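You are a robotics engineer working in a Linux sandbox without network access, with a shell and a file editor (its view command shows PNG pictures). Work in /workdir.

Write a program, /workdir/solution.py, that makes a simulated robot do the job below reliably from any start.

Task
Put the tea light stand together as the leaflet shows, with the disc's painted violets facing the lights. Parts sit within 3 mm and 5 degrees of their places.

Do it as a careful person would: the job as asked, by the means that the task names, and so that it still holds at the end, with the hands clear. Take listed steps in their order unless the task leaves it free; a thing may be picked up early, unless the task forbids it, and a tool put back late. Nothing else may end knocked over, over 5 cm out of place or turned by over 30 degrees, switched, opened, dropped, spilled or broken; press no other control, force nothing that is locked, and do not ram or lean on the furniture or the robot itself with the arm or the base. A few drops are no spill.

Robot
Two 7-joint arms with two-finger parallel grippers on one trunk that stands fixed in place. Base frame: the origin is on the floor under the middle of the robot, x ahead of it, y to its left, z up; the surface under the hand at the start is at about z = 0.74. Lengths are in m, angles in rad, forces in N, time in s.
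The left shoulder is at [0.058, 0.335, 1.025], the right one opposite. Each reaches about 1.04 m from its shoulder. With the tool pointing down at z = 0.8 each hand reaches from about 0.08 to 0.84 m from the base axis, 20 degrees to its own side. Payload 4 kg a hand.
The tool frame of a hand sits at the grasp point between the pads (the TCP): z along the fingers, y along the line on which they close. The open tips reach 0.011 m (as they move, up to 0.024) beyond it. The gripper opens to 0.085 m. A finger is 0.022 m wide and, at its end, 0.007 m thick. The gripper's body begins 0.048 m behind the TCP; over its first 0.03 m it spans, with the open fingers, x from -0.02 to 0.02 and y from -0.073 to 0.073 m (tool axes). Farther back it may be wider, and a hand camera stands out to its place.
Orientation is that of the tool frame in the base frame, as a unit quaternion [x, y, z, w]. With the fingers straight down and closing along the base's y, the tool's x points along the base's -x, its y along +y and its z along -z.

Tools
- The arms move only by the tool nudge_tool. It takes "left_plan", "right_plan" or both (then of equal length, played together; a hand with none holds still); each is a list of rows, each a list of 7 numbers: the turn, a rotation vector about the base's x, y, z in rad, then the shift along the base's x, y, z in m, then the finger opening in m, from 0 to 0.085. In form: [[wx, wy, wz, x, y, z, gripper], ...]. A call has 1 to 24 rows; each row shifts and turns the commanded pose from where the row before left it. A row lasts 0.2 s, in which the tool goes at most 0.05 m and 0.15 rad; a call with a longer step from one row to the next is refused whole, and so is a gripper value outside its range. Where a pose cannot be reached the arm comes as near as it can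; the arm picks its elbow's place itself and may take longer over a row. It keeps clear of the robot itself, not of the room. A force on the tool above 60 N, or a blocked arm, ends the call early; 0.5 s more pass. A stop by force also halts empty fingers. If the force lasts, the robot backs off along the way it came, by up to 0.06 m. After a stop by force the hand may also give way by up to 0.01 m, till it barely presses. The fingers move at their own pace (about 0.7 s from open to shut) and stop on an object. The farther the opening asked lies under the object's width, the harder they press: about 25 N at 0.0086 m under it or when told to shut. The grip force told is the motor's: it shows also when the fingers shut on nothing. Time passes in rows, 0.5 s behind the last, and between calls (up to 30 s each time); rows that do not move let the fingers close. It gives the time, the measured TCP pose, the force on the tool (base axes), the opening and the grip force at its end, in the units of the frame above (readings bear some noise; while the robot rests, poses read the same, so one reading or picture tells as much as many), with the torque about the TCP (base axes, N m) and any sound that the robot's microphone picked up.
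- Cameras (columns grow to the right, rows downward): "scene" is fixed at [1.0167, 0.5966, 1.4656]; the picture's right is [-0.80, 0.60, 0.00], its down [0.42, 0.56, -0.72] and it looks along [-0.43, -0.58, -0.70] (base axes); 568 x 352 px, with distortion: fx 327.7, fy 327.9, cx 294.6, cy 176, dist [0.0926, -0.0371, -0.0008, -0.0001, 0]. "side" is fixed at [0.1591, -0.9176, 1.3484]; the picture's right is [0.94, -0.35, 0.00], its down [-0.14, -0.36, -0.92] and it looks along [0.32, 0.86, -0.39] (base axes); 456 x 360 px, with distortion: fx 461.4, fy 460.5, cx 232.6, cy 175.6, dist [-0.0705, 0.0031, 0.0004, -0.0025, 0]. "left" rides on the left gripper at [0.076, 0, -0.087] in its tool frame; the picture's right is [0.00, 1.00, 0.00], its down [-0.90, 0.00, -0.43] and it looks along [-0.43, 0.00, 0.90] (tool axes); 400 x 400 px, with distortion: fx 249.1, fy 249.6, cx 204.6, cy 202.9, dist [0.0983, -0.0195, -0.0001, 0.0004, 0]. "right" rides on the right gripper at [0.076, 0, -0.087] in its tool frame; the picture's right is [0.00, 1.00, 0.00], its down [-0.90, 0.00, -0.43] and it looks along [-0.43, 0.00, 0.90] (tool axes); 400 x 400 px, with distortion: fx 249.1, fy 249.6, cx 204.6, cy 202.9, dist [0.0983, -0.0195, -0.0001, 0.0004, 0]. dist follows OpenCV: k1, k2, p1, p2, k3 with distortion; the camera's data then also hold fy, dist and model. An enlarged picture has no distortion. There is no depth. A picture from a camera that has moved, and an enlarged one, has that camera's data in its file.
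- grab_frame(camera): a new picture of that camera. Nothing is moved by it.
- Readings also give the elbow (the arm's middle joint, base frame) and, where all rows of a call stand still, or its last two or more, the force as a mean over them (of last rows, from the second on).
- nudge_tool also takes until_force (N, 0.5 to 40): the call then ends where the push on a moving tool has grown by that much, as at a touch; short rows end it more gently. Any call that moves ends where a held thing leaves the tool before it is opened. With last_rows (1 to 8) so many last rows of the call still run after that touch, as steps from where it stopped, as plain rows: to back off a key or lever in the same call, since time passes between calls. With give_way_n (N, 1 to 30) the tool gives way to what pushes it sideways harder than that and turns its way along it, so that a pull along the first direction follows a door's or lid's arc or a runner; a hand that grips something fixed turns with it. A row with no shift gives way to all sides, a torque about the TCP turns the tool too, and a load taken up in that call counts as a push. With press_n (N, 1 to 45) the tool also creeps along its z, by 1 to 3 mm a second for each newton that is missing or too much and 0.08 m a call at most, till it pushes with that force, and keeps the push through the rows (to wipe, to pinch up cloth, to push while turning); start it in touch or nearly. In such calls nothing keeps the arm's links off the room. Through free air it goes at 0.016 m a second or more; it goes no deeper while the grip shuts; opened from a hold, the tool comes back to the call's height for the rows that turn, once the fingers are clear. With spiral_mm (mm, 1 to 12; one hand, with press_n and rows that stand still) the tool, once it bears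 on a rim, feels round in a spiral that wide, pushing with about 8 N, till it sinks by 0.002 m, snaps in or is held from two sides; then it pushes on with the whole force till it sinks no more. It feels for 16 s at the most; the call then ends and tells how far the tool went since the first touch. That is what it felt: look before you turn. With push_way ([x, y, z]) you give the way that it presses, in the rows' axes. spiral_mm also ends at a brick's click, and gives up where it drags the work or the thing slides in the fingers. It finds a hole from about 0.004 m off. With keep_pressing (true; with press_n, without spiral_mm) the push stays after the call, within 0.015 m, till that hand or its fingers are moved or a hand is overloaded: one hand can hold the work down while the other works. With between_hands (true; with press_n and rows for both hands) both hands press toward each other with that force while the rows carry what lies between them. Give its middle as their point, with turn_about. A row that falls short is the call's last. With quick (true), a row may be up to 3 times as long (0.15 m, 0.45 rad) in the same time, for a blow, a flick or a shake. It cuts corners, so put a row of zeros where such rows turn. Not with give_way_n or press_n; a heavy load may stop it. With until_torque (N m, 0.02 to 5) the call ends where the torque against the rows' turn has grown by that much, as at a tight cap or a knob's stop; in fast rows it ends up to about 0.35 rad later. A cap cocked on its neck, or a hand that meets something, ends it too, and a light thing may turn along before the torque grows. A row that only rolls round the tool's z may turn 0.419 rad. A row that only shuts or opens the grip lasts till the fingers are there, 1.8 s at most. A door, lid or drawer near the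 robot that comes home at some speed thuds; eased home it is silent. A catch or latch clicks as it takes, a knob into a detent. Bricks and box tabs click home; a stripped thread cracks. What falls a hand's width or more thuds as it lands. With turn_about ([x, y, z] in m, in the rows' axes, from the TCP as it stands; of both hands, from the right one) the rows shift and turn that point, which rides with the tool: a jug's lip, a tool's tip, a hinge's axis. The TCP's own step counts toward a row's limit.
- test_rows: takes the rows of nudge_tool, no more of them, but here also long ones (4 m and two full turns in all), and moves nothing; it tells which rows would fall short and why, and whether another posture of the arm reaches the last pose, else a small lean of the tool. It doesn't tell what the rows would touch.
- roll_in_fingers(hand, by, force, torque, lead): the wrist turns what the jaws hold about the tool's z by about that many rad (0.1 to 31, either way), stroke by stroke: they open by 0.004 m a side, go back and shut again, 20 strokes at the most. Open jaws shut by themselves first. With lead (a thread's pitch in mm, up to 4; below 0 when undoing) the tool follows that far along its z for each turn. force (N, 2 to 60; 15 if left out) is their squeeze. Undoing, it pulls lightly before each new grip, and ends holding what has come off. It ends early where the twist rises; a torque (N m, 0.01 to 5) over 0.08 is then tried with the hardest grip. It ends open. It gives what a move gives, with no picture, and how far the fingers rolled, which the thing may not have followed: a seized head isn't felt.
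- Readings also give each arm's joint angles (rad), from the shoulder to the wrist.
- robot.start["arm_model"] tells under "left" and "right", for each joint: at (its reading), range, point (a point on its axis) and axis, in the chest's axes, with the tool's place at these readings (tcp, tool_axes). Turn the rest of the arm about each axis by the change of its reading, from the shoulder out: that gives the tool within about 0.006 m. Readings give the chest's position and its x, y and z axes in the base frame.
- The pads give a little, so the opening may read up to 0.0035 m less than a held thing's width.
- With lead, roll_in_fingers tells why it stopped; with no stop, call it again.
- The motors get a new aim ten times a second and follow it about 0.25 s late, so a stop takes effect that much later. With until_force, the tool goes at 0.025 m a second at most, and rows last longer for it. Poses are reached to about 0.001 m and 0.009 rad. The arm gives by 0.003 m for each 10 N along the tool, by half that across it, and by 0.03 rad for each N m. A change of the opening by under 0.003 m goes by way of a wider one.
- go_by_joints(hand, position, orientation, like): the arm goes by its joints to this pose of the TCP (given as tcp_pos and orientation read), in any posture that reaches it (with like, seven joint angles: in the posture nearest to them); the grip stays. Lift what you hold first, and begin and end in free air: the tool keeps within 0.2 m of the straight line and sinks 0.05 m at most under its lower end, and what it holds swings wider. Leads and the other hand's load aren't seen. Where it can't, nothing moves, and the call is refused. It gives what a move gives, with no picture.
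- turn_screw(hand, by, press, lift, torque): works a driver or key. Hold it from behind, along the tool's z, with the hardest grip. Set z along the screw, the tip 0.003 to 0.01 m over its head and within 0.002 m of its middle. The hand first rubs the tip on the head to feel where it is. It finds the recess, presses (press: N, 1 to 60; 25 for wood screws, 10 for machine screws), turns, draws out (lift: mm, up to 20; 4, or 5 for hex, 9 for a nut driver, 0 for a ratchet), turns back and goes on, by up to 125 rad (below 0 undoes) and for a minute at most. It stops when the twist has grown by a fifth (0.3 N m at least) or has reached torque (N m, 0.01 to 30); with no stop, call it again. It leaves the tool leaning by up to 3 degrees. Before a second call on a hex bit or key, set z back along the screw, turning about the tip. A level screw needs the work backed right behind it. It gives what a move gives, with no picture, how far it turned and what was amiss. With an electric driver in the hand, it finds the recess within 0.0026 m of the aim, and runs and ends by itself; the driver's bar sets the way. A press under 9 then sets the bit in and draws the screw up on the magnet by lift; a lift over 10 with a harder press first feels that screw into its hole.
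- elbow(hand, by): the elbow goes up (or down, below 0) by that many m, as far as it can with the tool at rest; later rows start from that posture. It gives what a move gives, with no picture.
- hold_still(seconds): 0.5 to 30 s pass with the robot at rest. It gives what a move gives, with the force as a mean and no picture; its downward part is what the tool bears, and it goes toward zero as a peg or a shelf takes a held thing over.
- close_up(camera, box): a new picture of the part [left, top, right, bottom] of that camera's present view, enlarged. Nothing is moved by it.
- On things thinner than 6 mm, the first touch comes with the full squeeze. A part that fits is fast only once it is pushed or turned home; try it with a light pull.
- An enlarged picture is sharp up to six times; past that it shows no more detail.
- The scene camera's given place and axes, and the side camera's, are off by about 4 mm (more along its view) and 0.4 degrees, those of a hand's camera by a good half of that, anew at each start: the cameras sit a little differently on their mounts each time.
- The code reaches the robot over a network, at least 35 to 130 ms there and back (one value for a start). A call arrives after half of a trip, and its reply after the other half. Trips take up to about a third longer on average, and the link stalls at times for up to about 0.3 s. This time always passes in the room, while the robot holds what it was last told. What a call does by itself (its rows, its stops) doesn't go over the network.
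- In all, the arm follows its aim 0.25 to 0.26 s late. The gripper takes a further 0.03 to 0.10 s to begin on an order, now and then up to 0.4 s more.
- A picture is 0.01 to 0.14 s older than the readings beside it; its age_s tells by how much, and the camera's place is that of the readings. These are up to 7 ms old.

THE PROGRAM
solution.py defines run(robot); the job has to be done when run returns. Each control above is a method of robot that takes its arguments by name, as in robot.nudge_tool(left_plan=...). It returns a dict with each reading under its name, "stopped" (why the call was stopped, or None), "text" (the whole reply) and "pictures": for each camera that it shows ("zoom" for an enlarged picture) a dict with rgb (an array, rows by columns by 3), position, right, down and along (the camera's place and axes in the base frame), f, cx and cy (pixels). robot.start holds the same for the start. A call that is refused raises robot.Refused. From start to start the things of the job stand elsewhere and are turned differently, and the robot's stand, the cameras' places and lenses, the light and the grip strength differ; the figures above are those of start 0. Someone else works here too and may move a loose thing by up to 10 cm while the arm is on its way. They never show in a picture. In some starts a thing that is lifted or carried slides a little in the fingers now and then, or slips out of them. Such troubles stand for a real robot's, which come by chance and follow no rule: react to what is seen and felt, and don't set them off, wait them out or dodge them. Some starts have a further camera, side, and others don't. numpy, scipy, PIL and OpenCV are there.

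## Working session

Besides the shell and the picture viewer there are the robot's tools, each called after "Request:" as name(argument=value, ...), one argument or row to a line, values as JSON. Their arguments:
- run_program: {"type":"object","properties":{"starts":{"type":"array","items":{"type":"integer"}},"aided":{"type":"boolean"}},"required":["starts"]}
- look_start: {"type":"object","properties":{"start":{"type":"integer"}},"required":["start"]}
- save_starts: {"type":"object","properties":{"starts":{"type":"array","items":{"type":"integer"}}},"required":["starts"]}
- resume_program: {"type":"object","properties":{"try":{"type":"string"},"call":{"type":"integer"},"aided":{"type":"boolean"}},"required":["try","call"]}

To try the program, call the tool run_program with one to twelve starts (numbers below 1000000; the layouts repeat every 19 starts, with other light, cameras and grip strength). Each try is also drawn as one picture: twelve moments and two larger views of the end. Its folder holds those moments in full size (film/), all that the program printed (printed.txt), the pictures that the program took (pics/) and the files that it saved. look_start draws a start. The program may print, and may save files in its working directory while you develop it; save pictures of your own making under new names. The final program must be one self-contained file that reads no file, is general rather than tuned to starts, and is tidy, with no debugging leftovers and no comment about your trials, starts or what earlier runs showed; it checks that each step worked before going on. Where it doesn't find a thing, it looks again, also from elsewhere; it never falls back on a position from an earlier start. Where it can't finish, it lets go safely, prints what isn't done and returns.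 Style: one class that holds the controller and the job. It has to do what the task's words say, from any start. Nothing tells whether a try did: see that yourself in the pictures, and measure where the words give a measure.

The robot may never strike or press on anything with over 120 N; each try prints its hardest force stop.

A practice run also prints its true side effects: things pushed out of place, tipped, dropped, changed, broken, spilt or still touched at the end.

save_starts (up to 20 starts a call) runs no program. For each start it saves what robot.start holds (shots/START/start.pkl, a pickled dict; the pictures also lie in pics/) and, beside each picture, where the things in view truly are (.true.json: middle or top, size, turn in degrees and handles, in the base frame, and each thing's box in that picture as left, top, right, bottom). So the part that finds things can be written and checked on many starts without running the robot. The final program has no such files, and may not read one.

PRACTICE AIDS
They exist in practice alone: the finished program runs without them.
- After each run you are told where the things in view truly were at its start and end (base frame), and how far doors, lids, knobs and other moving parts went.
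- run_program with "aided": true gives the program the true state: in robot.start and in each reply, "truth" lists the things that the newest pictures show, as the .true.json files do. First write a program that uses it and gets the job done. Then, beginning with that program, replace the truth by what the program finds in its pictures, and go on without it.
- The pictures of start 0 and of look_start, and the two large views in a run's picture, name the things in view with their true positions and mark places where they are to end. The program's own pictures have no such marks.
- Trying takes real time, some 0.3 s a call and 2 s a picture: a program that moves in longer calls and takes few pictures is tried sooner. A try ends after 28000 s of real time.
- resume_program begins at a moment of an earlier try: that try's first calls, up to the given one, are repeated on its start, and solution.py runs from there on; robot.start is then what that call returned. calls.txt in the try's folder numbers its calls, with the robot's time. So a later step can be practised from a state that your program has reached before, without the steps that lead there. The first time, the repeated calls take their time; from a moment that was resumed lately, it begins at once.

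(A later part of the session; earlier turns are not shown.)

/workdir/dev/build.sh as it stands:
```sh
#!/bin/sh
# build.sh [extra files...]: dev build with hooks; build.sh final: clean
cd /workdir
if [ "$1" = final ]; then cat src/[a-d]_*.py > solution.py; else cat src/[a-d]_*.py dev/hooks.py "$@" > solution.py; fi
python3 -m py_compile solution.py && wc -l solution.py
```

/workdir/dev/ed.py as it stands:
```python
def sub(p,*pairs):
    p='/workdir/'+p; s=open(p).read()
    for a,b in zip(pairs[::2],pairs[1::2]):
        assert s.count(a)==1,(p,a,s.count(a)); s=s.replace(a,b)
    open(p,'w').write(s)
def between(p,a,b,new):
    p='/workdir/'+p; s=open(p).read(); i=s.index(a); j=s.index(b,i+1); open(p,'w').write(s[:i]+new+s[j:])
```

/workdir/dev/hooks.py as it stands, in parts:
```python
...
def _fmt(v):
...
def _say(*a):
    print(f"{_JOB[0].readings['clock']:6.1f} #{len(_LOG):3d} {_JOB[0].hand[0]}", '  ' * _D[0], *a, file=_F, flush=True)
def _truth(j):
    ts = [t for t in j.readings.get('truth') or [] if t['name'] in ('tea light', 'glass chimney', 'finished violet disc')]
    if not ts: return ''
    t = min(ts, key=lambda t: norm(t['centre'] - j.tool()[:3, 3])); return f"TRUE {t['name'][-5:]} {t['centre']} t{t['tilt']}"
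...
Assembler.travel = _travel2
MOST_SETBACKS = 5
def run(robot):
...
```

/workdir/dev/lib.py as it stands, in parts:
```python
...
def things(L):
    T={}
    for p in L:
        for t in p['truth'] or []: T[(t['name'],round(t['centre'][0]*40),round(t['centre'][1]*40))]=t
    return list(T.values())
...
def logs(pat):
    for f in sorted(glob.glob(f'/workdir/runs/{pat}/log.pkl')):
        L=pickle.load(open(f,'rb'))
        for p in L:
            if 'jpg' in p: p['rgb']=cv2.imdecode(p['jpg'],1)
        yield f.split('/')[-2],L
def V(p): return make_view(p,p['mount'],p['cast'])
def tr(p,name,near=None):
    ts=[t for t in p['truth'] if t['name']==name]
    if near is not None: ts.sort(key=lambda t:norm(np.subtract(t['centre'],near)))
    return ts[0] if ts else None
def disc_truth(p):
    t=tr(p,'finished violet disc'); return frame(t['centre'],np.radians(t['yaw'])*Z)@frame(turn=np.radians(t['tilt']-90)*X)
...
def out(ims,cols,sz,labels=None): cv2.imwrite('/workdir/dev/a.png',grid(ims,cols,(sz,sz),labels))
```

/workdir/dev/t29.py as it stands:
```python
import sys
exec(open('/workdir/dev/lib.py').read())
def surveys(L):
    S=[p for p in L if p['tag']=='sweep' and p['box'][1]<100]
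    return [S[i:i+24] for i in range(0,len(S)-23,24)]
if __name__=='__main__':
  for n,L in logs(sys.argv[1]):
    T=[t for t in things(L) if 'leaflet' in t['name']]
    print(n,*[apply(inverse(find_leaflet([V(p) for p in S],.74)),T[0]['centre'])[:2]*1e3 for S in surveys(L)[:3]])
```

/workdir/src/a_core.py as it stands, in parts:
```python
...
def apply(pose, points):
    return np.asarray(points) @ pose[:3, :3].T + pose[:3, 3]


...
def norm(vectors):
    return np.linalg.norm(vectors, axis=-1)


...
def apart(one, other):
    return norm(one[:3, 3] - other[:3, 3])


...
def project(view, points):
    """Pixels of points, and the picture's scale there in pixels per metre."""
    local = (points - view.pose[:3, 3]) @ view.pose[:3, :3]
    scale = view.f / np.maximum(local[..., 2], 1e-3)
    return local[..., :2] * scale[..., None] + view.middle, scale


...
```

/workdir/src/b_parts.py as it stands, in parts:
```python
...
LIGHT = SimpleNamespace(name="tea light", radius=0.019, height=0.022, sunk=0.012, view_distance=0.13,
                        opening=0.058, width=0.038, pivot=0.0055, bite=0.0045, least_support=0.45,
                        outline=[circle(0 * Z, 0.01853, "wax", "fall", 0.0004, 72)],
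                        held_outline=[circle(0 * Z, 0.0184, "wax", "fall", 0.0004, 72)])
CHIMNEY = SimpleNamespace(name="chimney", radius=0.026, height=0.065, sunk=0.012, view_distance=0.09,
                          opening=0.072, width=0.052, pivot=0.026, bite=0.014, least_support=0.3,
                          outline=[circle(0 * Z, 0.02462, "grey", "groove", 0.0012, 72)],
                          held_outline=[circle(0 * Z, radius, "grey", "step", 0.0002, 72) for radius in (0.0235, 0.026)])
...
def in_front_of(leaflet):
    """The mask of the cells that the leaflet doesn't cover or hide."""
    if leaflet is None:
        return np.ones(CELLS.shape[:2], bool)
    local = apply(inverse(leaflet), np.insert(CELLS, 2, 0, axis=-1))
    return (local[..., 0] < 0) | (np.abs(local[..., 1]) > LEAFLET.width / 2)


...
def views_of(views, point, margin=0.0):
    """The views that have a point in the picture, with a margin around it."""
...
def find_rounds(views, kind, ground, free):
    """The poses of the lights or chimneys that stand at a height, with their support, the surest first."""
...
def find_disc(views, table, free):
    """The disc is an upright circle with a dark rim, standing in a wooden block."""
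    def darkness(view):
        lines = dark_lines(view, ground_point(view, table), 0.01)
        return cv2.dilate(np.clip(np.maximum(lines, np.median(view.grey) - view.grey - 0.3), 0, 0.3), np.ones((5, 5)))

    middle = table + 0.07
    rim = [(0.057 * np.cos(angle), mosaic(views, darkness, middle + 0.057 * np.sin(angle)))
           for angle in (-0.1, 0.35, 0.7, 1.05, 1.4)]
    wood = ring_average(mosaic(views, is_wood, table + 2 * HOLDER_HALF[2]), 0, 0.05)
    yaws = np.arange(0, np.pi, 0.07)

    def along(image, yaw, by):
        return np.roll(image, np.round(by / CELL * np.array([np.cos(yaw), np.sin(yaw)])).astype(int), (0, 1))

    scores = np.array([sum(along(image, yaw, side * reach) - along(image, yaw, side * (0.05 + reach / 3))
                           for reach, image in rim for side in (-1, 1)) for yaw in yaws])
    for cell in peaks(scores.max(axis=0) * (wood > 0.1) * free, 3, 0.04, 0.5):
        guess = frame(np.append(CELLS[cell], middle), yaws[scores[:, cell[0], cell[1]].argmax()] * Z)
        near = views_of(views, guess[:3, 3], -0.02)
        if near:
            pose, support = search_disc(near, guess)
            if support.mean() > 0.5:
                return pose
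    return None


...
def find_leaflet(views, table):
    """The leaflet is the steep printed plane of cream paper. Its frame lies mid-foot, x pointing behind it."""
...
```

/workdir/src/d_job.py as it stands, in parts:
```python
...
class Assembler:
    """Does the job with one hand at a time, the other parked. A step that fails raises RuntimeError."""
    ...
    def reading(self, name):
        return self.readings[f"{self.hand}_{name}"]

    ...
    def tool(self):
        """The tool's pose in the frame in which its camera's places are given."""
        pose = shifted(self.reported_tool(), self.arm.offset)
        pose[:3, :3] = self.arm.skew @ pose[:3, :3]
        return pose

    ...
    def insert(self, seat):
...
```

View /workdir/dev/a.png

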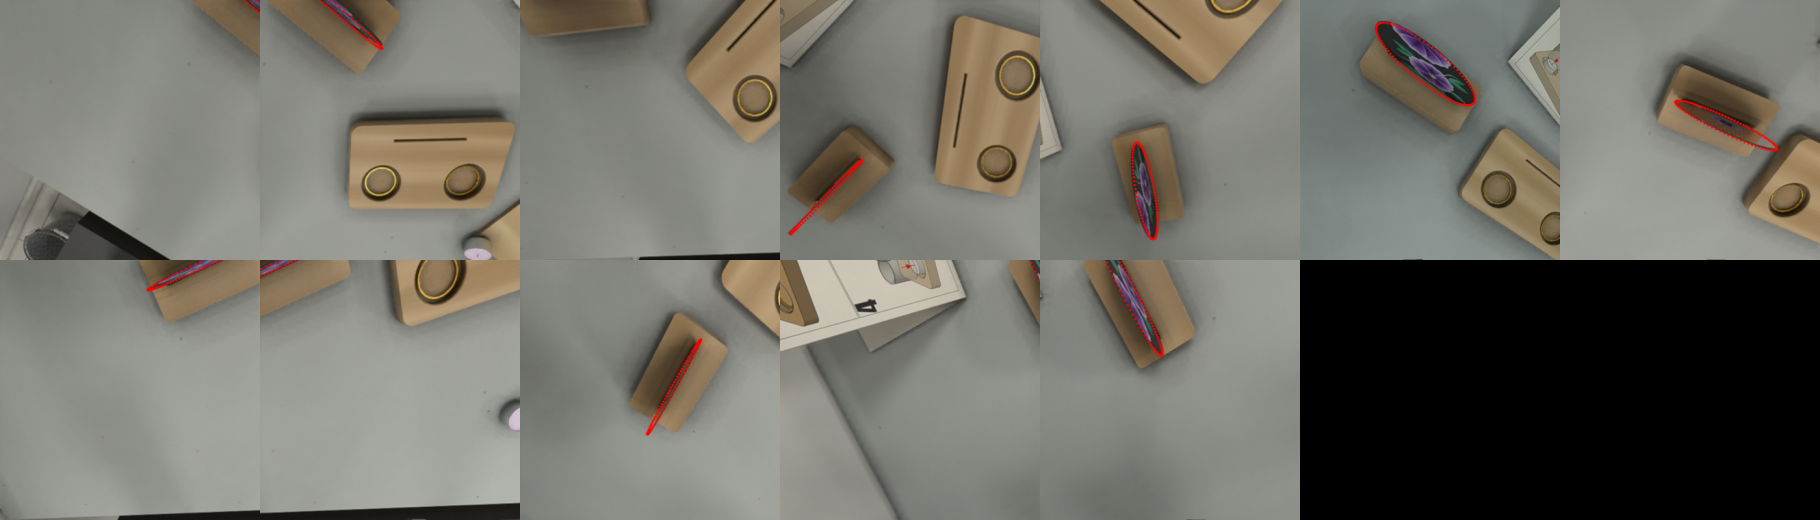

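```bash
cd /workdir && cat > /tmp/e.py <<'EOF'
import sys; sys.path.insert(0,'/workdir/dev')
from ed import *
sub('src/b_parts.py','''            if support.mean() > 0.5:
                return pose''','''            if np.sort(support)[-2:].mean() > 0.55:
                return pose''')
EOF
python3 /tmp/e.py
cat > dev/t36.py <<'EOF'
import sys
__name__='x'; exec(open('/workdir/dev/t29.py').read())
np.set_printoptions(precision=2)
_sd=search_disc
def search_disc(views,guess):
    r=_sd(views,guess); o.append(f"D{np.sort(r[1])[-2:].mean():.2f}@{apart(r[0],D)*1e3:.0f}"); return r
for n,L in logs(sys.argv[1]):
    for S in surveys(L)[:1]:
        o=[]; T=things(S)
        D=disc_truth([p for p in S if tr(p,'finished violet disc')][0]); views=[V(p) for p in S]; free=in_front_of(find_leaflet(views,.74))
        find_disc(views,.74,free)
        for kind,name in((LIGHT,'tea light'),(CHIMNEY,'glass chimney')):
            for pose,s in find_rounds(views,kind,.74,free):
                e=min(norm(apply(pose,-kind.height/2*Z)-t['centre']) for t in T if t['name']==name)
                o.append(f"{name[0]}{s:.2f}@{e*1e3:.0f}"+('!!' if e>.008 else ''))
        print(n,*o,flush=True)
EOF
(python3 dev/t36.py '015*' > /tmp/o1 &  python3 dev/t36.py '017*' > /tmp/o2; wait; cat /tmp/o1 /tmp/o2)
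```

```text
015_start190 D0.97@2 t0.81@3 t0.80@1 g0.73@2 g0.72@2 g0.34@192!! g0.32@214!!
015_start194 D0.97@1 t0.89@2 t0.71@2 g0.73@2 g0.67@1 g0.46@252!!
015_start196 D1.00@3 t1.00@12!! t0.67@2 g0.84@2 g0.79@2
015_start197 D0.89@2 t0.82@1 t0.78@2 g0.82@2 g0.78@1
015_start200 D0.95@3 t0.62@2 t0.55@2 g0.86@1 g0.71@2 g0.32@234!!
015_start202 D0.99@3 t0.98@1 t0.80@2 g0.83@1 g0.78@1 g0.32@364!! g0.30@369!!
015_start203 D0.94@2 t0.67@2 t0.61@2 g0.77@2 g0.70@2
015_start205 D0.92@2 t0.84@2 t0.78@2 g0.77@1 g0.76@1 g0.33@190!!
017_start191 D1.00@1 t0.90@1 t0.72@3 g0.87@2 g0.83@2
017_start192 D0.84@3 t0.91@1 t0.83@2 g0.96@3 g0.70@1
017_start193 D0.95@1 t1.00@2 t0.89@1 g0.69@1 g0.67@2 g0.41@242!!
017_start195 D0.98@2 t0.92@2 t0.79@1 g0.82@1 g0.78@1 g0.36@170!! g0.31@233!!
017_start198 D0.97@1 t0.98@1 t0.81@2 g0.76@2 g0.74@2 g0.42@385!!
017_start199 D0.73@3 t0.88@1 t0.85@2 g0.80@1 g0.79@1 g0.35@216!!
017_start201 D0.98@0 t0.86@2 t0.84@1 g0.83@1 g0.77@1 g0.39@155!! g0.31@153!!
017_start202 D0.94@1 t0.94@1 t0.85@2 g0.82@2 g0.80@2 g0.35@365!! g0.32@364!!
017_start203 D0.95@2 t0.80@1 t0.69@2 g0.76@1 g0.71@1 g0.46@159!!
017_start204 D0.99@1 t0.99@3 t0.84@0 g0.85@1 g0.76@1 g0.35@175!!
017_start206 D0.96@2 t0.85@2 t0.81@1 g0.76@2 g0.75@2 g0.33@124!! g0.31@89!!
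017_start207 D1.00@1 t0.81@1 t0.78@1 t0.52@555!! g0.88@2 g0.79@5
```

```bash
cd /workdir && cat > dev/t37.py <<'EOF'
import sys
__name__='x'; exec(open('/workdir/dev/t29.py').read())
n,L=next(logs(sys.argv[1])); c=np.array(eval(sys.argv[2])); ims=[]
for S in surveys(L)[2:4]:
    for p in S:
        v=V(p)
        if views_of([v],c,.01):
            u,s=project(v,c); ims.append(cv2.getRectSubPix(p['rgb'][:,:,::-1],(int(.1*s),)*2,tuple(map(float,u)))); t=tr(p,'tea light',c)
print(t); out(ims[:12],6,240)
EOF
python3 dev/t37.py 017_start203 '[.742,-.016,.759]'
```

```text
{'name': 'tea light', 'centre': [0.742, -0.016, 0.759], 'size': [0.038, 0.038, 0.022], 'yaw': 66.0, 'tilt': 90, 'foot_top_z': [0.734, 0.784]}
```

View /workdir/dev/a.png

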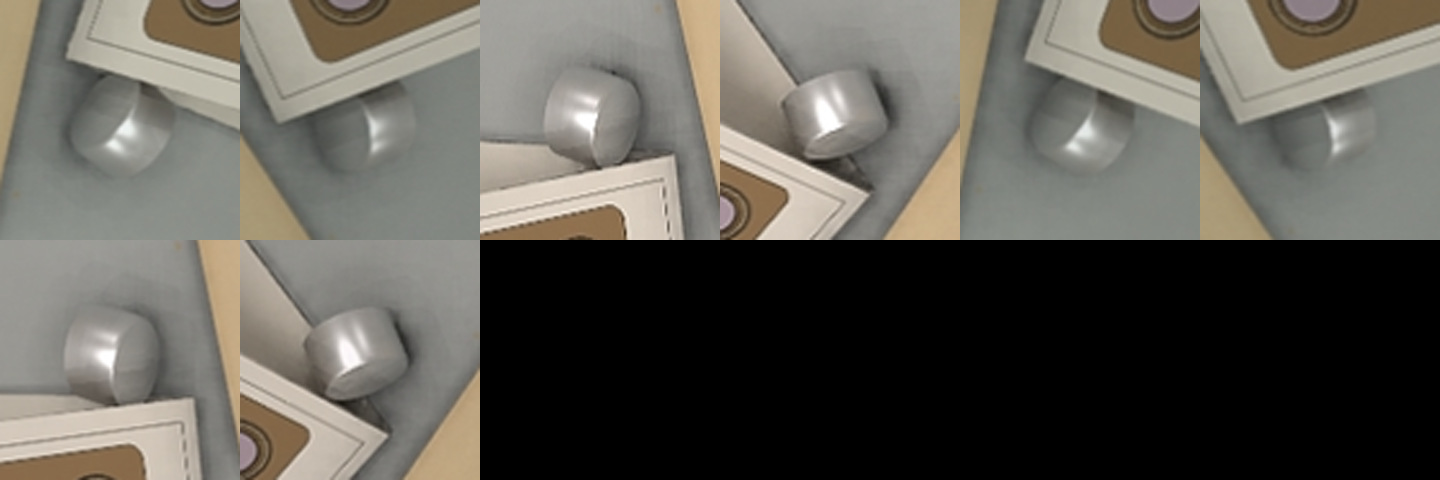

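```bash
cd /workdir && python3 - <<'EOF'
import sys; sys.path.insert(0,'/workdir/dev')
from ed import *
sub('dev/hooks.py','MOST_SETBACKS = 5','''_clear_path = clear_path
def clear_path(*a):
    r = _clear_path(*a)
    if _JOB[0].load: _say('carry', (1e3 * r[::10, :3]).astype(int).tolist())
    return r
_play = Assembler.play
def _play2(self, *a, **k):
    try: return _play(self, *a, **k)
    except RuntimeError:
        _say('STOP', self.readings['stopped'], _fmt(self.tool()), self.reading('width'), _truth(self), self.readings['text'][-200:].replace('\\n', ' ')); raise
Assembler.play = _play2
MOST_SETBACKS = 4''')
EOF
dev/build.sh
```

```text
1499 solution.py
```

Request:
run_program(
  starts=[208,209,210,211,212,213,214,215,216,217,218,219],
  aided=true,
)

```text
start 208: the program ran to its end; ended at 440 s after 305 calls; force stops 0; side effects: none; picture: runs/019_start208/film.png
truly, at the start (base frame, m): tea light stand middle [0.552, 0.153, 0.755], turned -84.0 degrees; finished violet disc middle [0.573, 0.352, 0.81], turned -90.0 degrees; tea light middle [0.56, -0.003, 0.758], turned -34.0 degrees; glass chimney middle [0.397, 0.152, 0.772], turned 125.0 degrees; tea light middle [0.691, -0.254, 0.751], turned -59.0 degrees; glass chimney middle [0.391, 0.003, 0.772], turned -92.0 degrees; violet disc holder middle [0.575, 0.352, 0.756], turned -90.0 degrees; tea light board middle [0.563, -0.1, 0.744], turned -90.0 degrees; tea light leaflet middle [0.796, 0.155, 0.873], turned -91.0 degrees
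truly, at the end (base frame, m): tea light stand middle [0.552, 0.153, 0.755], turned -84.0 degrees; finished violet disc middle [0.592, 0.159, 0.811], turned -84.0 degrees; tea light middle [0.527, 0.206, 0.769], turned -95.0 degrees; glass chimney middle [0.539, 0.095, 0.79], turned 143.0 degrees; tea light middle [0.537, 0.095, 0.769], turned -28.0 degrees; glass chimney middle [0.527, 0.206, 0.79], turned -55.0 degrees; brush box middle [0.52, -0.623, 0.75], turned 1.0 degrees; red tub middle [0.496, -0.696, 0.758], turned -87.0 degrees; violet disc holder middle [0.574, 0.352, 0.756], turned -90.0 degrees
Setback: the chimney has been moved.
The stand is assembled.

start 209: the program ran to its end; ended at 433 s after 287 calls; force stops 0; side effects: none; picture: runs/019_start209/film.png
truly, at the start (base frame, m): tea light stand middle [0.66, 0.167, 0.755], turned -140.0 degrees; finished violet disc middle [0.721, 0.396, 0.81], turned -94.0 degrees; tea light middle [0.48, -0.057, 0.751], turned 51.0 degrees; glass chimney middle [0.749, -0.057, 0.781], turned -106.0 degrees; tea light middle [0.65, -0.155, 0.756], turned 93.0 degrees; glass chimney middle [0.574, -0.031, 0.772], turned -33.0 degrees; tea light board middle [0.713, -0.05, 0.744], turned -90.0 degrees
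truly, at the end (base frame, m): tea light stand middle [0.66, 0.168, 0.755], turned -140.0 degrees; finished violet disc middle [0.684, 0.135, 0.811], turned -140.0 degrees; tea light middle [0.69, 0.219, 0.769], turned 56.0 degrees; glass chimney middle [0.603, 0.146, 0.79], turned -101.0 degrees; tea light middle [0.604, 0.146, 0.769], turned -172.0 degrees; glass chimney middle [0.69, 0.219, 0.79], turned -14.0 degrees; red tub middle [0.646, -0.647, 0.758], turned -87.0 degrees; brush box middle [0.67, -0.573, 0.75], turned 1.0 degrees
Setback: the chimney isn't where it was.
The stand is assembled.

start 210: the program ran to its end; ended at 579 s after 409 calls; force stops 0; side effects: none; picture: runs/019_start210/film.png
truly, at the start (base frame, m): tea light stand middle [0.465, 0.069, 0.755], turned 174.0 degrees; finished violet disc middle [0.596, 0.298, 0.81], turned -108.0 degrees; tea light middle [0.573, -0.199, 0.76], turned -139.0 degrees; glass chimney middle [0.415, -0.085, 0.772], turned 74.0 degrees; tea light middle [0.668, 0.136, 0.751], turned -102.0 degrees; glass chimney middle [0.588, -0.31, 0.772], turned -149.0 degrees; tea light board middle [0.613, -0.15, 0.744], turned -90.0 degrees; violet disc holder middle [0.599, 0.298, 0.756], turned -108.0 degrees
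truly, at the end (base frame, m): tea light stand middle [0.466, 0.069, 0.755], turned 173.0 degrees; finished violet disc middle [0.464, 0.03, 0.811], turned 174.0 degrees; tea light middle [0.523, 0.083, 0.769], turned -104.0 degrees; glass chimney middle [0.413, 0.095, 0.79], turned 92.0 degrees; tea light middle [0.413, 0.097, 0.769], turned 142.0 degrees; glass chimney middle [0.523, 0.082, 0.79], turned -116.0 degrees; brush box middle [0.57, -0.673, 0.75], turned 1.0 degrees; red tub middle [0.546, -0.746, 0.758], turned -87.0 degrees; violet disc holder middle [0.599, 0.297, 0.756], turned -108.0 degrees
Setback: the tea light has been moved.
Setback: the tea light doesn't go in.
The stand is assembled.

start 211: the program ran to its end; ended at 719 s after 493 calls; force stops 0; side effects: none; picture: runs/019_start211/film.png
truly, at the start (base frame, m): tea light stand middle [0.512, 0.199, 0.755], turned -50.0 degrees; finished violet disc middle [0.571, 0.412, 0.81], turned -87.0 degrees; tea light middle [0.472, 0.026, 0.758], turned 19.0 degrees; glass chimney middle [0.618, -0.156, 0.778], turned -75.0 degrees; tea light middle [0.579, -0.232, 0.751], turned 36.0 degrees; glass chimney middle [0.401, -0.018, 0.772], turned -35.0 degrees; violet disc holder middle [0.574, 0.412, 0.756], turned -87.0 degrees; tea light board middle [0.563, -0.05, 0.744], turned -90.0 degrees; tea light leaflet middle [0.794, 0.143, 0.873], turned -90.0 degrees
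truly, at the end (base frame, m): tea light stand middle [0.511, 0.2, 0.755], turned -50.0 degrees; finished violet disc middle [0.542, 0.224, 0.811], turned -50.0 degrees; tea light middle [0.459, 0.23, 0.769], turned -171.0 degrees; glass chimney middle [0.459, 0.23, 0.79], turned 13.0 degrees; tea light middle [0.532, 0.144, 0.769], turned 31.0 degrees; glass chimney middle [0.455, 0.05, 0.766], turned -43.0 degrees; red tub middle [0.496, -0.647, 0.758], turned -87.0 degrees; brush box middle [0.52, -0.573, 0.75], turned 1.0 degrees; violet disc holder middle [0.57, 0.413, 0.756], turned -86.0 degrees
Setback: the chimney slipped out of the fingers.
Setback: the chimney isn't where it was.
Setback: the chimney isn't where it was.
Setback: no hand can get at the chimney.
Setback: no hand can get at the chimney.
Not in place: chimney.

start 212: the program ran to its end; ended at 359 s after 238 calls; force stops 0; side effects: none; picture: runs/019_start212/film.png
truly, at the start (base frame, m): tea light stand middle [0.545, 0.122, 0.755], turned -100.0 degrees; finished violet disc middle [0.561, 0.314, 0.81], turned -91.0 degrees; tea light middle [0.557, -0.043, 0.756], turned 120.0 degrees; glass chimney middle [0.421, -0.019, 0.772], turned 10.0 degrees; tea light middle [0.684, -0.31, 0.751], turned -177.0 degrees; glass chimney middle [0.476, -0.296, 0.772], turned 171.0 degrees; tea light board middle [0.563, -0.146, 0.744], turned -94.0 degrees; violet disc holder middle [0.564, 0.314, 0.756], turned -91.0 degrees; tea light leaflet middle [0.787, 0.134, 0.873], turned -95.0 degrees
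truly, at the end (base frame, m): tea light stand middle [0.545, 0.122, 0.755], turned -100.0 degrees; finished violet disc middle [0.584, 0.112, 0.811], turned -100.0 degrees; tea light middle [0.535, 0.181, 0.769], turned -166.0 degrees; glass chimney middle [0.536, 0.18, 0.79], turned 40.0 degrees; tea light middle [0.515, 0.07, 0.769], turned -147.0 degrees; glass chimney middle [0.516, 0.071, 0.79], turned -159.0 degrees; brush box middle [0.52, -0.673, 0.75], turned 1.0 degrees; red tub middle [0.496, -0.747, 0.758], turned -87.0 degrees; violet disc holder middle [0.564, 0.314, 0.756], turned -91.0 degrees
The stand is assembled.

start 213: the program ran to its end; ended at 348 s after 230 calls; force stops 0; side effects: none; picture: runs/019_start213/film.png
truly, at the start (base frame, m): tea light stand middle [0.592, 0.188, 0.755], turned 9.0 degrees; finished violet disc middle [0.621, 0.36, 0.81], turned -92.0 degrees; tea light middle [0.675, -0.17, 0.76], turned 151.0 degrees; glass chimney middle [0.641, -0.085, 0.781], turned -118.0 degrees; tea light middle [0.506, -0.195, 0.758], turned 140.0 degrees; glass chimney middle [0.432, -0.049, 0.772], turned 92.0 degrees; violet disc holder middle [0.623, 0.359, 0.756], turned -92.0 degrees; tea light board middle [0.584, -0.108, 0.744], turned -81.0 degrees
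truly, at the end (base frame, m): tea light stand middle [0.591, 0.188, 0.755], turned 9.0 degrees; finished violet disc middle [0.583, 0.227, 0.811], turned 9.0 degrees; tea light middle [0.54, 0.16, 0.769], turned -177.0 degrees; glass chimney middle [0.539, 0.159, 0.79], turned -40.0 degrees; tea light middle [0.65, 0.178, 0.769], turned -139.0 degrees; glass chimney middle [0.649, 0.176, 0.79], turned 125.0 degrees; brush box middle [0.57, -0.623, 0.75], turned 1.0 degrees; red tub middle [0.546, -0.696, 0.758], turned -87.0 degrees; violet disc holder middle [0.623, 0.359, 0.756], turned -92.0 degrees
The stand is assembled.

start 214: the program ran to its end; ended at 439 s after 302 calls; force stops 0; side effects: none; picture: runs/019_start214/film.png
truly, at the start (base frame, m): tea light stand middle [0.452, 0.158, 0.755], turned -35.0 degrees; finished violet disc middle [0.604, 0.35, 0.81], turned -89.0 degrees; tea light middle [0.508, -0.23, 0.751], turned -116.0 degrees; glass chimney middle [0.488, -0.045, 0.772], turned 77.0 degrees; tea light middle [0.684, -0.144, 0.76], turned 26.0 degrees; glass chimney middle [0.598, -0.233, 0.772], turned 74.0 degrees; tea light board middle [0.617, -0.085, 0.744], turned -89.0 degrees; violet disc holder middle [0.606, 0.35, 0.756], turned -89.0 degrees
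truly, at the end (base frame, m): tea light stand middle [0.452, 0.158, 0.755], turned -35.0 degrees; finished violet disc middle [0.475, 0.19, 0.811], turned -34.0 degrees; tea light middle [0.487, 0.11, 0.769], turned -74.0 degrees; glass chimney middle [0.394, 0.173, 0.79], turned 104.0 degrees; tea light middle [0.395, 0.173, 0.769], turned 47.0 degrees; glass chimney middle [0.486, 0.109, 0.79], turned 117.0 degrees; brush box middle [0.57, -0.623, 0.75], turned 1.0 degrees; red tub middle [0.546, -0.696, 0.758], turned -87.0 degrees; violet disc holder middle [0.607, 0.35, 0.756], turned -89.0 degrees
Setback: the tea light has been moved.
The stand is assembled.

start 215: the program ran to its end; ended at 452 s after 308 calls; force stops 0; side effects: none; picture: runs/019_start215/film.png
truly, at the start (base frame, m): tea light stand middle [0.561, 0.056, 0.755], turned 148.0 degrees; finished violet disc middle [0.644, 0.26, 0.81], turned -59.0 degrees; tea light middle [0.699, -0.148, 0.76], turned 150.0 degrees; glass chimney middle [0.487, -0.139, 0.772], turned 49.0 degrees; tea light middle [0.77, -0.359, 0.751], turned 176.0 degrees; glass chimney middle [0.675, -0.368, 0.772], turned -75.0 degrees; tea light board middle [0.663, -0.2, 0.744], turned -90.0 degrees; violet disc holder middle [0.646, 0.261, 0.756], turned -59.0 degrees; brush box middle [0.62, -0.723, 0.75], turned 1.0 degrees
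truly, at the end (base frame, m): tea light stand middle [0.561, 0.056, 0.755], turned 148.0 degrees; finished violet disc middle [0.542, 0.021, 0.811], turned 149.0 degrees; tea light middle [0.62, 0.044, 0.769], turned 157.0 degrees; glass chimney middle [0.618, 0.044, 0.79], turned 71.0 degrees; tea light middle [0.524, 0.102, 0.769], turned 137.0 degrees; glass chimney middle [0.524, 0.102, 0.79], turned -24.0 degrees; brush box middle [0.62, -0.723, 0.75], turned 1.0 degrees; red tub middle [0.596, -0.796, 0.758], turned -87.0 degrees
Setback: the tea light has been moved.
The stand is assembled.

start 216: the program ran to its end; ended at 407 s after 290 calls; force stops 0; side effects: none; picture: runs/019_start216/film.png
truly, at the start (base frame, m): tea light stand middle [0.535, 0.119, 0.755], turned -66.0 degrees; finished violet disc middle [0.555, 0.315, 0.81], turned -90.0 degrees; tea light middle [0.461, -0.066, 0.755], turned -150.0 degrees; glass chimney middle [0.649, -0.227, 0.779], turned 165.0 degrees; tea light middle [0.566, -0.302, 0.751], turned 121.0 degrees; glass chimney middle [0.46, -0.183, 0.778], turned -168.0 degrees; violet disc holder middle [0.558, 0.315, 0.756], turned -90.0 degrees; tea light leaflet middle [0.791, 0.152, 0.873], turned -98.0 degrees; tea light board middle [0.563, -0.15, 0.744], turned -90.0 degrees
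truly, at the end (base frame, m): tea light stand middle [0.535, 0.119, 0.755], turned -66.0 degrees; finished violet disc middle [0.571, 0.137, 0.811], turned -66.0 degrees; tea light middle [0.494, 0.162, 0.769], turned -124.0 degrees; glass chimney middle [0.539, 0.059, 0.79], turned -158.0 degrees; tea light middle [0.54, 0.059, 0.769], turned 161.0 degrees; glass chimney middle [0.494, 0.162, 0.79], turned -127.0 degrees; brush box middle [0.52, -0.673, 0.75], turned 1.0 degrees; red tub middle [0.496, -0.746, 0.758], turned -87.0 degrees; violet disc holder middle [0.557, 0.315, 0.756], turned -90.0 degrees
Setback: the tea light has been moved.
The stand is assembled.

start 217: the program ran to its end; ended at 439 s after 293 calls; force stops 0; side effects: none; picture: runs/019_start217/film.png
truly, at the start (base frame, m): tea light stand middle [0.485, 0.115, 0.755], turned 160.0 degrees; finished violet disc middle [0.532, 0.294, 0.81], turned -81.0 degrees; tea light middle [0.37, -0.125, 0.751], turned 161.0 degrees; glass chimney middle [0.511, -0.303, 0.772], turned 179.0 degrees; tea light middle [0.592, -0.309, 0.751], turned 8.0 degrees; glass chimney middle [0.411, -0.23, 0.772], turned 67.0 degrees; violet disc holder middle [0.535, 0.295, 0.756], turned -81.0 degrees; tea light board middle [0.563, -0.15, 0.744], turned -90.0 degrees; tea light leaflet middle [0.805, 0.052, 0.873], turned -92.0 degrees; brush box middle [0.52, -0.673, 0.75], turned 1.0 degrees
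truly, at the end (base frame, m): tea light stand middle [0.485, 0.115, 0.755], turned 160.0 degrees; finished violet disc middle [0.469, 0.079, 0.811], turned 160.0 degrees; tea light middle [0.544, 0.115, 0.769], turned -176.0 degrees; glass chimney middle [0.546, 0.115, 0.79], turned -148.0 degrees; tea light middle [0.44, 0.154, 0.769], turned 60.0 degrees; glass chimney middle [0.44, 0.153, 0.79], turned 98.0 degrees; brush box middle [0.52, -0.673, 0.75], turned 1.0 degrees; red tub middle [0.496, -0.747, 0.758], turned -87.0 degrees; violet disc holder middle [0.536, 0.295, 0.756], turned -81.0 degrees
Setback: the tea light has been moved.
The stand is assembled.

start 218: the program ran to its end; ended at 418 s after 307 calls; force stops 0; side effects: none; picture: runs/019_start218/film.png
truly, at the start (base frame, m): tea light stand middle [0.57, 0.037, 0.755], turned -75.0 degrees; finished violet disc middle [0.55, 0.253, 0.81], turned -72.0 degrees; tea light middle [0.483, -0.248, 0.76], turned 106.0 degrees; glass chimney middle [0.471, -0.324, 0.772], turned -118.0 degrees; tea light middle [0.365, -0.066, 0.751], turned -34.0 degrees; glass chimney middle [0.395, -0.179, 0.772], turned -99.0 degrees; violet disc holder middle [0.552, 0.254, 0.756], turned -72.0 degrees; tea light leaflet middle [0.795, 0.016, 0.873], turned -84.0 degrees; tea light board middle [0.563, -0.2, 0.744], turned -90.0 degrees
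truly, at the end (base frame, m): tea light stand middle [0.569, 0.037, 0.755], turned -74.0 degrees; finished violet disc middle [0.608, 0.047, 0.811], turned -74.0 degrees; tea light middle [0.564, -0.022, 0.769], turned 72.0 degrees; glass chimney middle [0.564, -0.022, 0.79], turned -92.0 degrees; tea light middle [0.535, 0.086, 0.769], turned -10.0 degrees; glass chimney middle [0.535, 0.085, 0.79], turned -72.0 degrees; brush box middle [0.52, -0.723, 0.75], turned 1.0 degrees; red tub middle [0.496, -0.796, 0.758], turned -87.0 degrees
Setback: the tea light has been moved.
The stand is assembled.

start 219: the program ran to its end; ended at 331 s after 223 calls; force stops 0; side effects: none; picture: runs/019_start219/film.png
truly, at the start (base frame, m): tea light stand middle [0.606, 0.171, 0.755], turned -178.0 degrees; finished violet disc middle [0.672, 0.401, 0.81], turned -92.0 degrees; tea light middle [0.617, 0.025, 0.757], turned -97.0 degrees; glass chimney middle [0.711, 0.001, 0.781], turned 20.0 degrees; tea light middle [0.62, -0.058, 0.757], turned 145.0 degrees; glass chimney middle [0.745, -0.148, 0.779], turned -158.0 degrees; tea light board middle [0.715, -0.044, 0.744], turned -88.0 degrees; violet disc holder middle [0.674, 0.401, 0.756], turned -92.0 degrees
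truly, at the end (base frame, m): tea light stand middle [0.606, 0.171, 0.755], turned -177.0 degrees; finished violet disc middle [0.609, 0.131, 0.811], turned -177.0 degrees; tea light middle [0.662, 0.193, 0.769], turned -58.0 degrees; glass chimney middle [0.662, 0.193, 0.79], turned -8.0 degrees; tea light middle [0.55, 0.188, 0.769], turned -131.0 degrees; glass chimney middle [0.549, 0.188, 0.79], turned -27.0 degrees; brush box middle [0.67, -0.573, 0.75], turned 1.0 degrees; violet disc holder middle [0.674, 0.401, 0.756], turned -92.0 degrees
The stand is assembled.
```

```bash
cd /workdir && ls && wc -l src/*.py && cat src/a_core.py
```

```text
__pycache__
dev
pics
runs
shots
solution.py
src
start0
  257 src/a_core.py
  451 src/b_parts.py
  172 src/c_plan.py
  540 src/d_job.py
 1420 total
"""Assembles the tea light stand: disc into the slot, lights into the rings, chimneys over them.

Everything is measured with the hand cameras, by fitting the parts' outlines to enlarged pictures.
Poses are 4x4 matrices in the base frame; lengths are in m, angles in rad.
"""
from itertools import chain, combinations, permutations
from types import SimpleNamespace

import cv2
import numpy as np
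from scipy.ndimage import gaussian_filter1d
from scipy.spatial.transform import Rotation

# The robot
SIDE = {"left": 1, "right": -1}
SHOULDER = {hand: np.array([0.058, 0.335 * side, 1.025]) for hand, side in SIDE.items()}
UPPER_ARM, FOREARM, WRIST_TO_TCP = 0.42, 0.314, 0.31
ELBOW_UP = [0.1, 0.5, -0.3, 1.15, 0.15, 1.5, 0.0]
OPEN = 0.085
TABLE = 0.74
CAMERA_PLACE = (0.0757, 0.0, -0.0872)
CAMERA_PITCH = 0.4437
LENS = SimpleNamespace(f=249.3, middle=np.array([204.6, 202.9]), k1=0.0983, k2=-0.0195, size=400)

X, Y, Z = np.eye(3)


# ---------------------------------------------------------------- geometry

def rotation(vector):
    return cv2.Rodrigues(np.asarray(vector, float))[0]


def rotation_vector(matrix):
    return Rotation.from_matrix(matrix[:3, :3]).as_rotvec()


def frame(place=(0, 0, 0), turn=(0, 0, 0)):
    pose = np.eye(4)
    pose[:3, :3] = rotation(turn)
    pose[:3, 3] = place
    return pose


def apply(pose, points):
    return np.asarray(points) @ pose[:3, :3].T + pose[:3, 3]


def shifted(pose, by):
    return frame(by) @ pose


def norm(vectors):
    return np.linalg.norm(vectors, axis=-1)


def wrap(angle):
    return (angle + np.pi) % (2 * np.pi) - np.pi


def azimuth(vector):
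    return np.arctan2(vector[1], vector[0])


def tilt_onto(axis):
    """The shortest turn that takes the vertical onto an axis."""
    across = np.cross(Z, axis)
    return across / max(norm(across), 1e-9) * np.arctan2(norm(across), axis[2])


def lean_of(pose):
    return norm(tilt_onto(pose[:3, 2]))


def apart(one, other):
    return norm(one[:3, 3] - other[:3, 3])


def blend(one, other, share):
    step = inverse(one) @ other
    return one @ frame(share * step[:3, 3], share * rotation_vector(step))


def unit_circle(count):
    angles = np.linspace(0, 2 * np.pi, count, endpoint=False)
    return np.column_stack([np.cos(angles), np.sin(angles), np.zeros(count)])


inverse = np.linalg.inv
DOWN = frame(turn=np.pi * Y)
CAMERA = frame(CAMERA_PLACE, -CAMERA_PITCH * Y) @ frame(turn=np.pi / 2 * Z)


def tool_pose(place, yaw, tilt=(0, 0, 0)):
    return frame(place, tilt) @ frame(turn=yaw * Z) @ DOWN


def yaw_and_tilt(tool):
    tilt = tilt_onto(-tool[:3, 2])
    return azimuth(rotation(-tilt) @ -tool[:3, 0]), tilt


def tip_reach(opening):
    """How far the finger tips reach beyond the TCP; they swing forward as they shut."""
    return np.sqrt(0.05715 ** 2 - (opening / 2 - 0.0049) ** 2) - 0.0326


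# ---------------------------------------------------------------- pictures

def camera_pose(picture):
    pose = frame(picture["position"])
    axes = np.column_stack([picture["right"], picture["down"], picture["along"]])
    pose[:3, :3] = Rotation.from_matrix(axes).as_matrix()
    return pose


def make_view(picture, mount=np.eye(4), cast=(1, 1, 1)):
    """An enlarged picture with its true camera pose, split into channels that ignore exposure."""
    rgb = picture["rgb"].astype(np.float32) / np.float32(cast)
    red, green, blue = cv2.split(rgb)
    total = red + green + blue + 30
    glare = np.clip((picture["rgb"].max(axis=2).astype(np.float32) - 235) / 20, 0, 1)
    view = SimpleNamespace(
        pose=camera_pose(picture) @ mount, f=picture["f"], hidden=None,
        middle=np.array([picture["cx"], picture["cy"]]) - 0.5, size=np.array(red.shape[::-1]),
        grey=np.log(total + 60), wood=4 * (red - blue) / total,
        lilac=(0.7 * red + 1.3 * blue - 2 * green) / total, leaf=(green - red) / total)
    view.wax = 6 * np.clip(view.lilac, 0, 0.09) + 0.1 * glare
    view.pale_wax = view.wax + 0.3 * view.grey
    return view


def project(view, points):
    """Pixels of points, and the picture's scale there in pixels per metre."""
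    local = (points - view.pose[:3, 3]) @ view.pose[:3, :3]
    scale = view.f / np.maximum(local[..., 2], 1e-3)
    return local[..., :2] * scale[..., None] + view.middle, scale


def rays(view, pixels):
    local = np.insert((pixels - view.middle) / view.f, 2, 1, axis=-1)
    return local / norm(local)[..., None] @ view.pose[:3, :3].T


def in_picture(view, pixels):
    return ((pixels >= 0) & (pixels <= view.size - 1)).all(axis=-1)


def sample(image, pixels):
    flat = pixels.reshape(-1, 2).astype(np.float32)
    padded = np.pad(flat, ((0, -len(flat) % 256), (0, 0))).reshape(-1, 256, 2)
    values = cv2.remap(image, padded, None, cv2.INTER_LINEAR, borderMode=cv2.BORDER_REPLICATE)
    return values.ravel()[:len(flat)].reshape(pixels.shape[:-1])


# ---------------------------------------------------------------- fitting outlines

FIXED = 1e-5
REACHES = [0.008, 0.005, 0.003, 0.002, 0.0012, 0.0012]
CLOSE_REACHES = [0.0012, 0.0012, 0.0008, 0.0006, 0.0006]
PROFILES = {"rise": (1, np.positive), "fall": (1, np.negative), "step": (1, np.abs),
            "groove": (2, np.positive), "ridge": (2, np.negative)}


def line(start, end, outward, channel, profile, width=0.0003, count=16):
    """A straight feature; the profile tells what the channel does across it, going outward."""
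    along = np.subtract(end, start)
    return SimpleNamespace(points=np.linspace(start, end, count), along=np.tile(along / norm(along), (count, 1)),
                           outward=np.tile(outward, (count, 1)), channel=channel, profile=profile, width=width)


def circle(middle, radius, channel, profile, width=0.0003, count=48, turn=(0, 0, 0)):
    """A round feature, level unless turned."""
    axes = rotation(turn)
    outward = unit_circle(count) @ axes.T
    return SimpleNamespace(points=middle + radius * outward, along=np.cross(axes[:, 2], outward),
                           outward=outward, channel=channel, profile=profile, width=width)


def find_feature(view, pose, feature, reach):
    """Searches across a feature for where the picture shows it, up to `reach` from where it should be."""
    pixels, scale = project(view, apply(pose, feature.points))
    along = project(view, apply(pose, feature.points + 1e-4 * feature.along))[0] - pixels
    outward = project(view, apply(pose, feature.points + 1e-4 * feature.outward))[0] - pixels
    across = along[:, ::-1] * [1, -1] / np.maximum(norm(along), 1e-9)[:, None]
    across *= np.where((across * outward).sum(axis=1) < 0, -1, 1)[:, None]
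    width = max(feature.width, 0.8 / scale.mean(), reach / 10)
    step = min(width / 3, 1e-4 + reach / 50)
    offsets = step * np.arange(-int((reach + 3 * width) / step), int((reach + 3 * width) / step) + 1)
    probes = pixels[:, None] + (across * scale[:, None])[:, None] * offsets[:, None]
    order, sense = PROFILES[feature.profile]
    response = gaussian_filter1d(sample(getattr(view, feature.channel), probes), width / step, order=order, truncate=5)
    response = sense(response) * (width / step) ** order
    near = np.flatnonzero(np.abs(offsets) <= reach)
    best, rows = near[response[:, near].argmax(axis=1)], np.arange(len(pixels))
    before, peak, after = (response[rows, best + k] for k in (-1, 0, 1))
    offset = offsets[best] + step * np.clip((after - before) / np.maximum(4 * peak - 2 * before - 2 * after, 1e-9), -1, 1)
    spots = pixels + across * (scale * offset)[:, None]
    return SimpleNamespace(
        seen=in_picture(view, pixels), spots=spots, across=across / scale[:, None],
        found=in_picture(view, spots) & (peak > 0.025) & (peak >= before) & (peak >= after))


def fit(views, features, pose_of, slack, reaches, visible=None):
    """Fits the parameters of pose_of(parameters, view), each of which is zero give or take its slack.

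    Gives the parameters, and for each view the share of the visible outline that bears them out.
    """
    slack = np.asarray(slack, float)
    parameters = np.zeros(len(slack))
    for reach in reaches:
        sightings = []
        for view in views:
            pose = pose_of(parameters, view)
            hits = [find_feature(view, pose, feature, reach) for feature in features]
            points = np.vstack([feature.points for feature in features])
            seen, found, spots, across = (np.concatenate([getattr(hit, key) for hit in hits])
                                          for key in ("seen", "found", "spots", "across"))
            if visible:
                seen &= visible(view, pose, points)
            use = seen & found
            sightings.append((view, points[use], spots[use], across[use], seen.sum()))

        def misses(trial):
            return [((project(view, apply(pose_of(trial, view), points))[0] - spots) * across).sum(axis=1)
                    for view, points, spots, across, _ in sightings]

        noise = max(0.0002, reach / 6)
        for _ in range(4):
            miss = np.concatenate(misses(parameters))
            slopes = np.column_stack([(np.concatenate(misses(parameters + 1e-5 * unit)) - miss) / 1e-5
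                                      for unit in np.eye(len(slack))])
            weighted = slopes.T / (noise ** 2 + miss ** 2) / 4
            parameters = parameters - np.linalg.solve(weighted @ slopes + np.diag(slack ** -2),
                                                      weighted @ miss + parameters / slack ** 2)
    support = [(np.abs(miss) < 0.5 * reaches[-1]).sum() / max(sighting[-1], 12)
               for miss, sighting in zip(misses(parameters), sightings)]
    return parameters, np.array(support)


def fit_pose(views, features, guess, slack, reaches, visible=None):
    """Refines a pose; the slack is that of its shifts along and turns about its own axes."""
    def pose_of(parameters, view=None):
        return guess @ frame(parameters[:3], parameters[3:])

    parameters, support = fit(views, features, pose_of, slack, reaches, visible)
    return pose_of(parameters), support


def best_of(fits, enough=0.7):
    """The first of a run of fits that is well borne out, else the best."""
    tried = []
    for pose, support in fits:
        tried.append((pose, support))
        if support.min() > enough:
            break
    return max(tried, key=lambda entry: entry[1].mean())
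```

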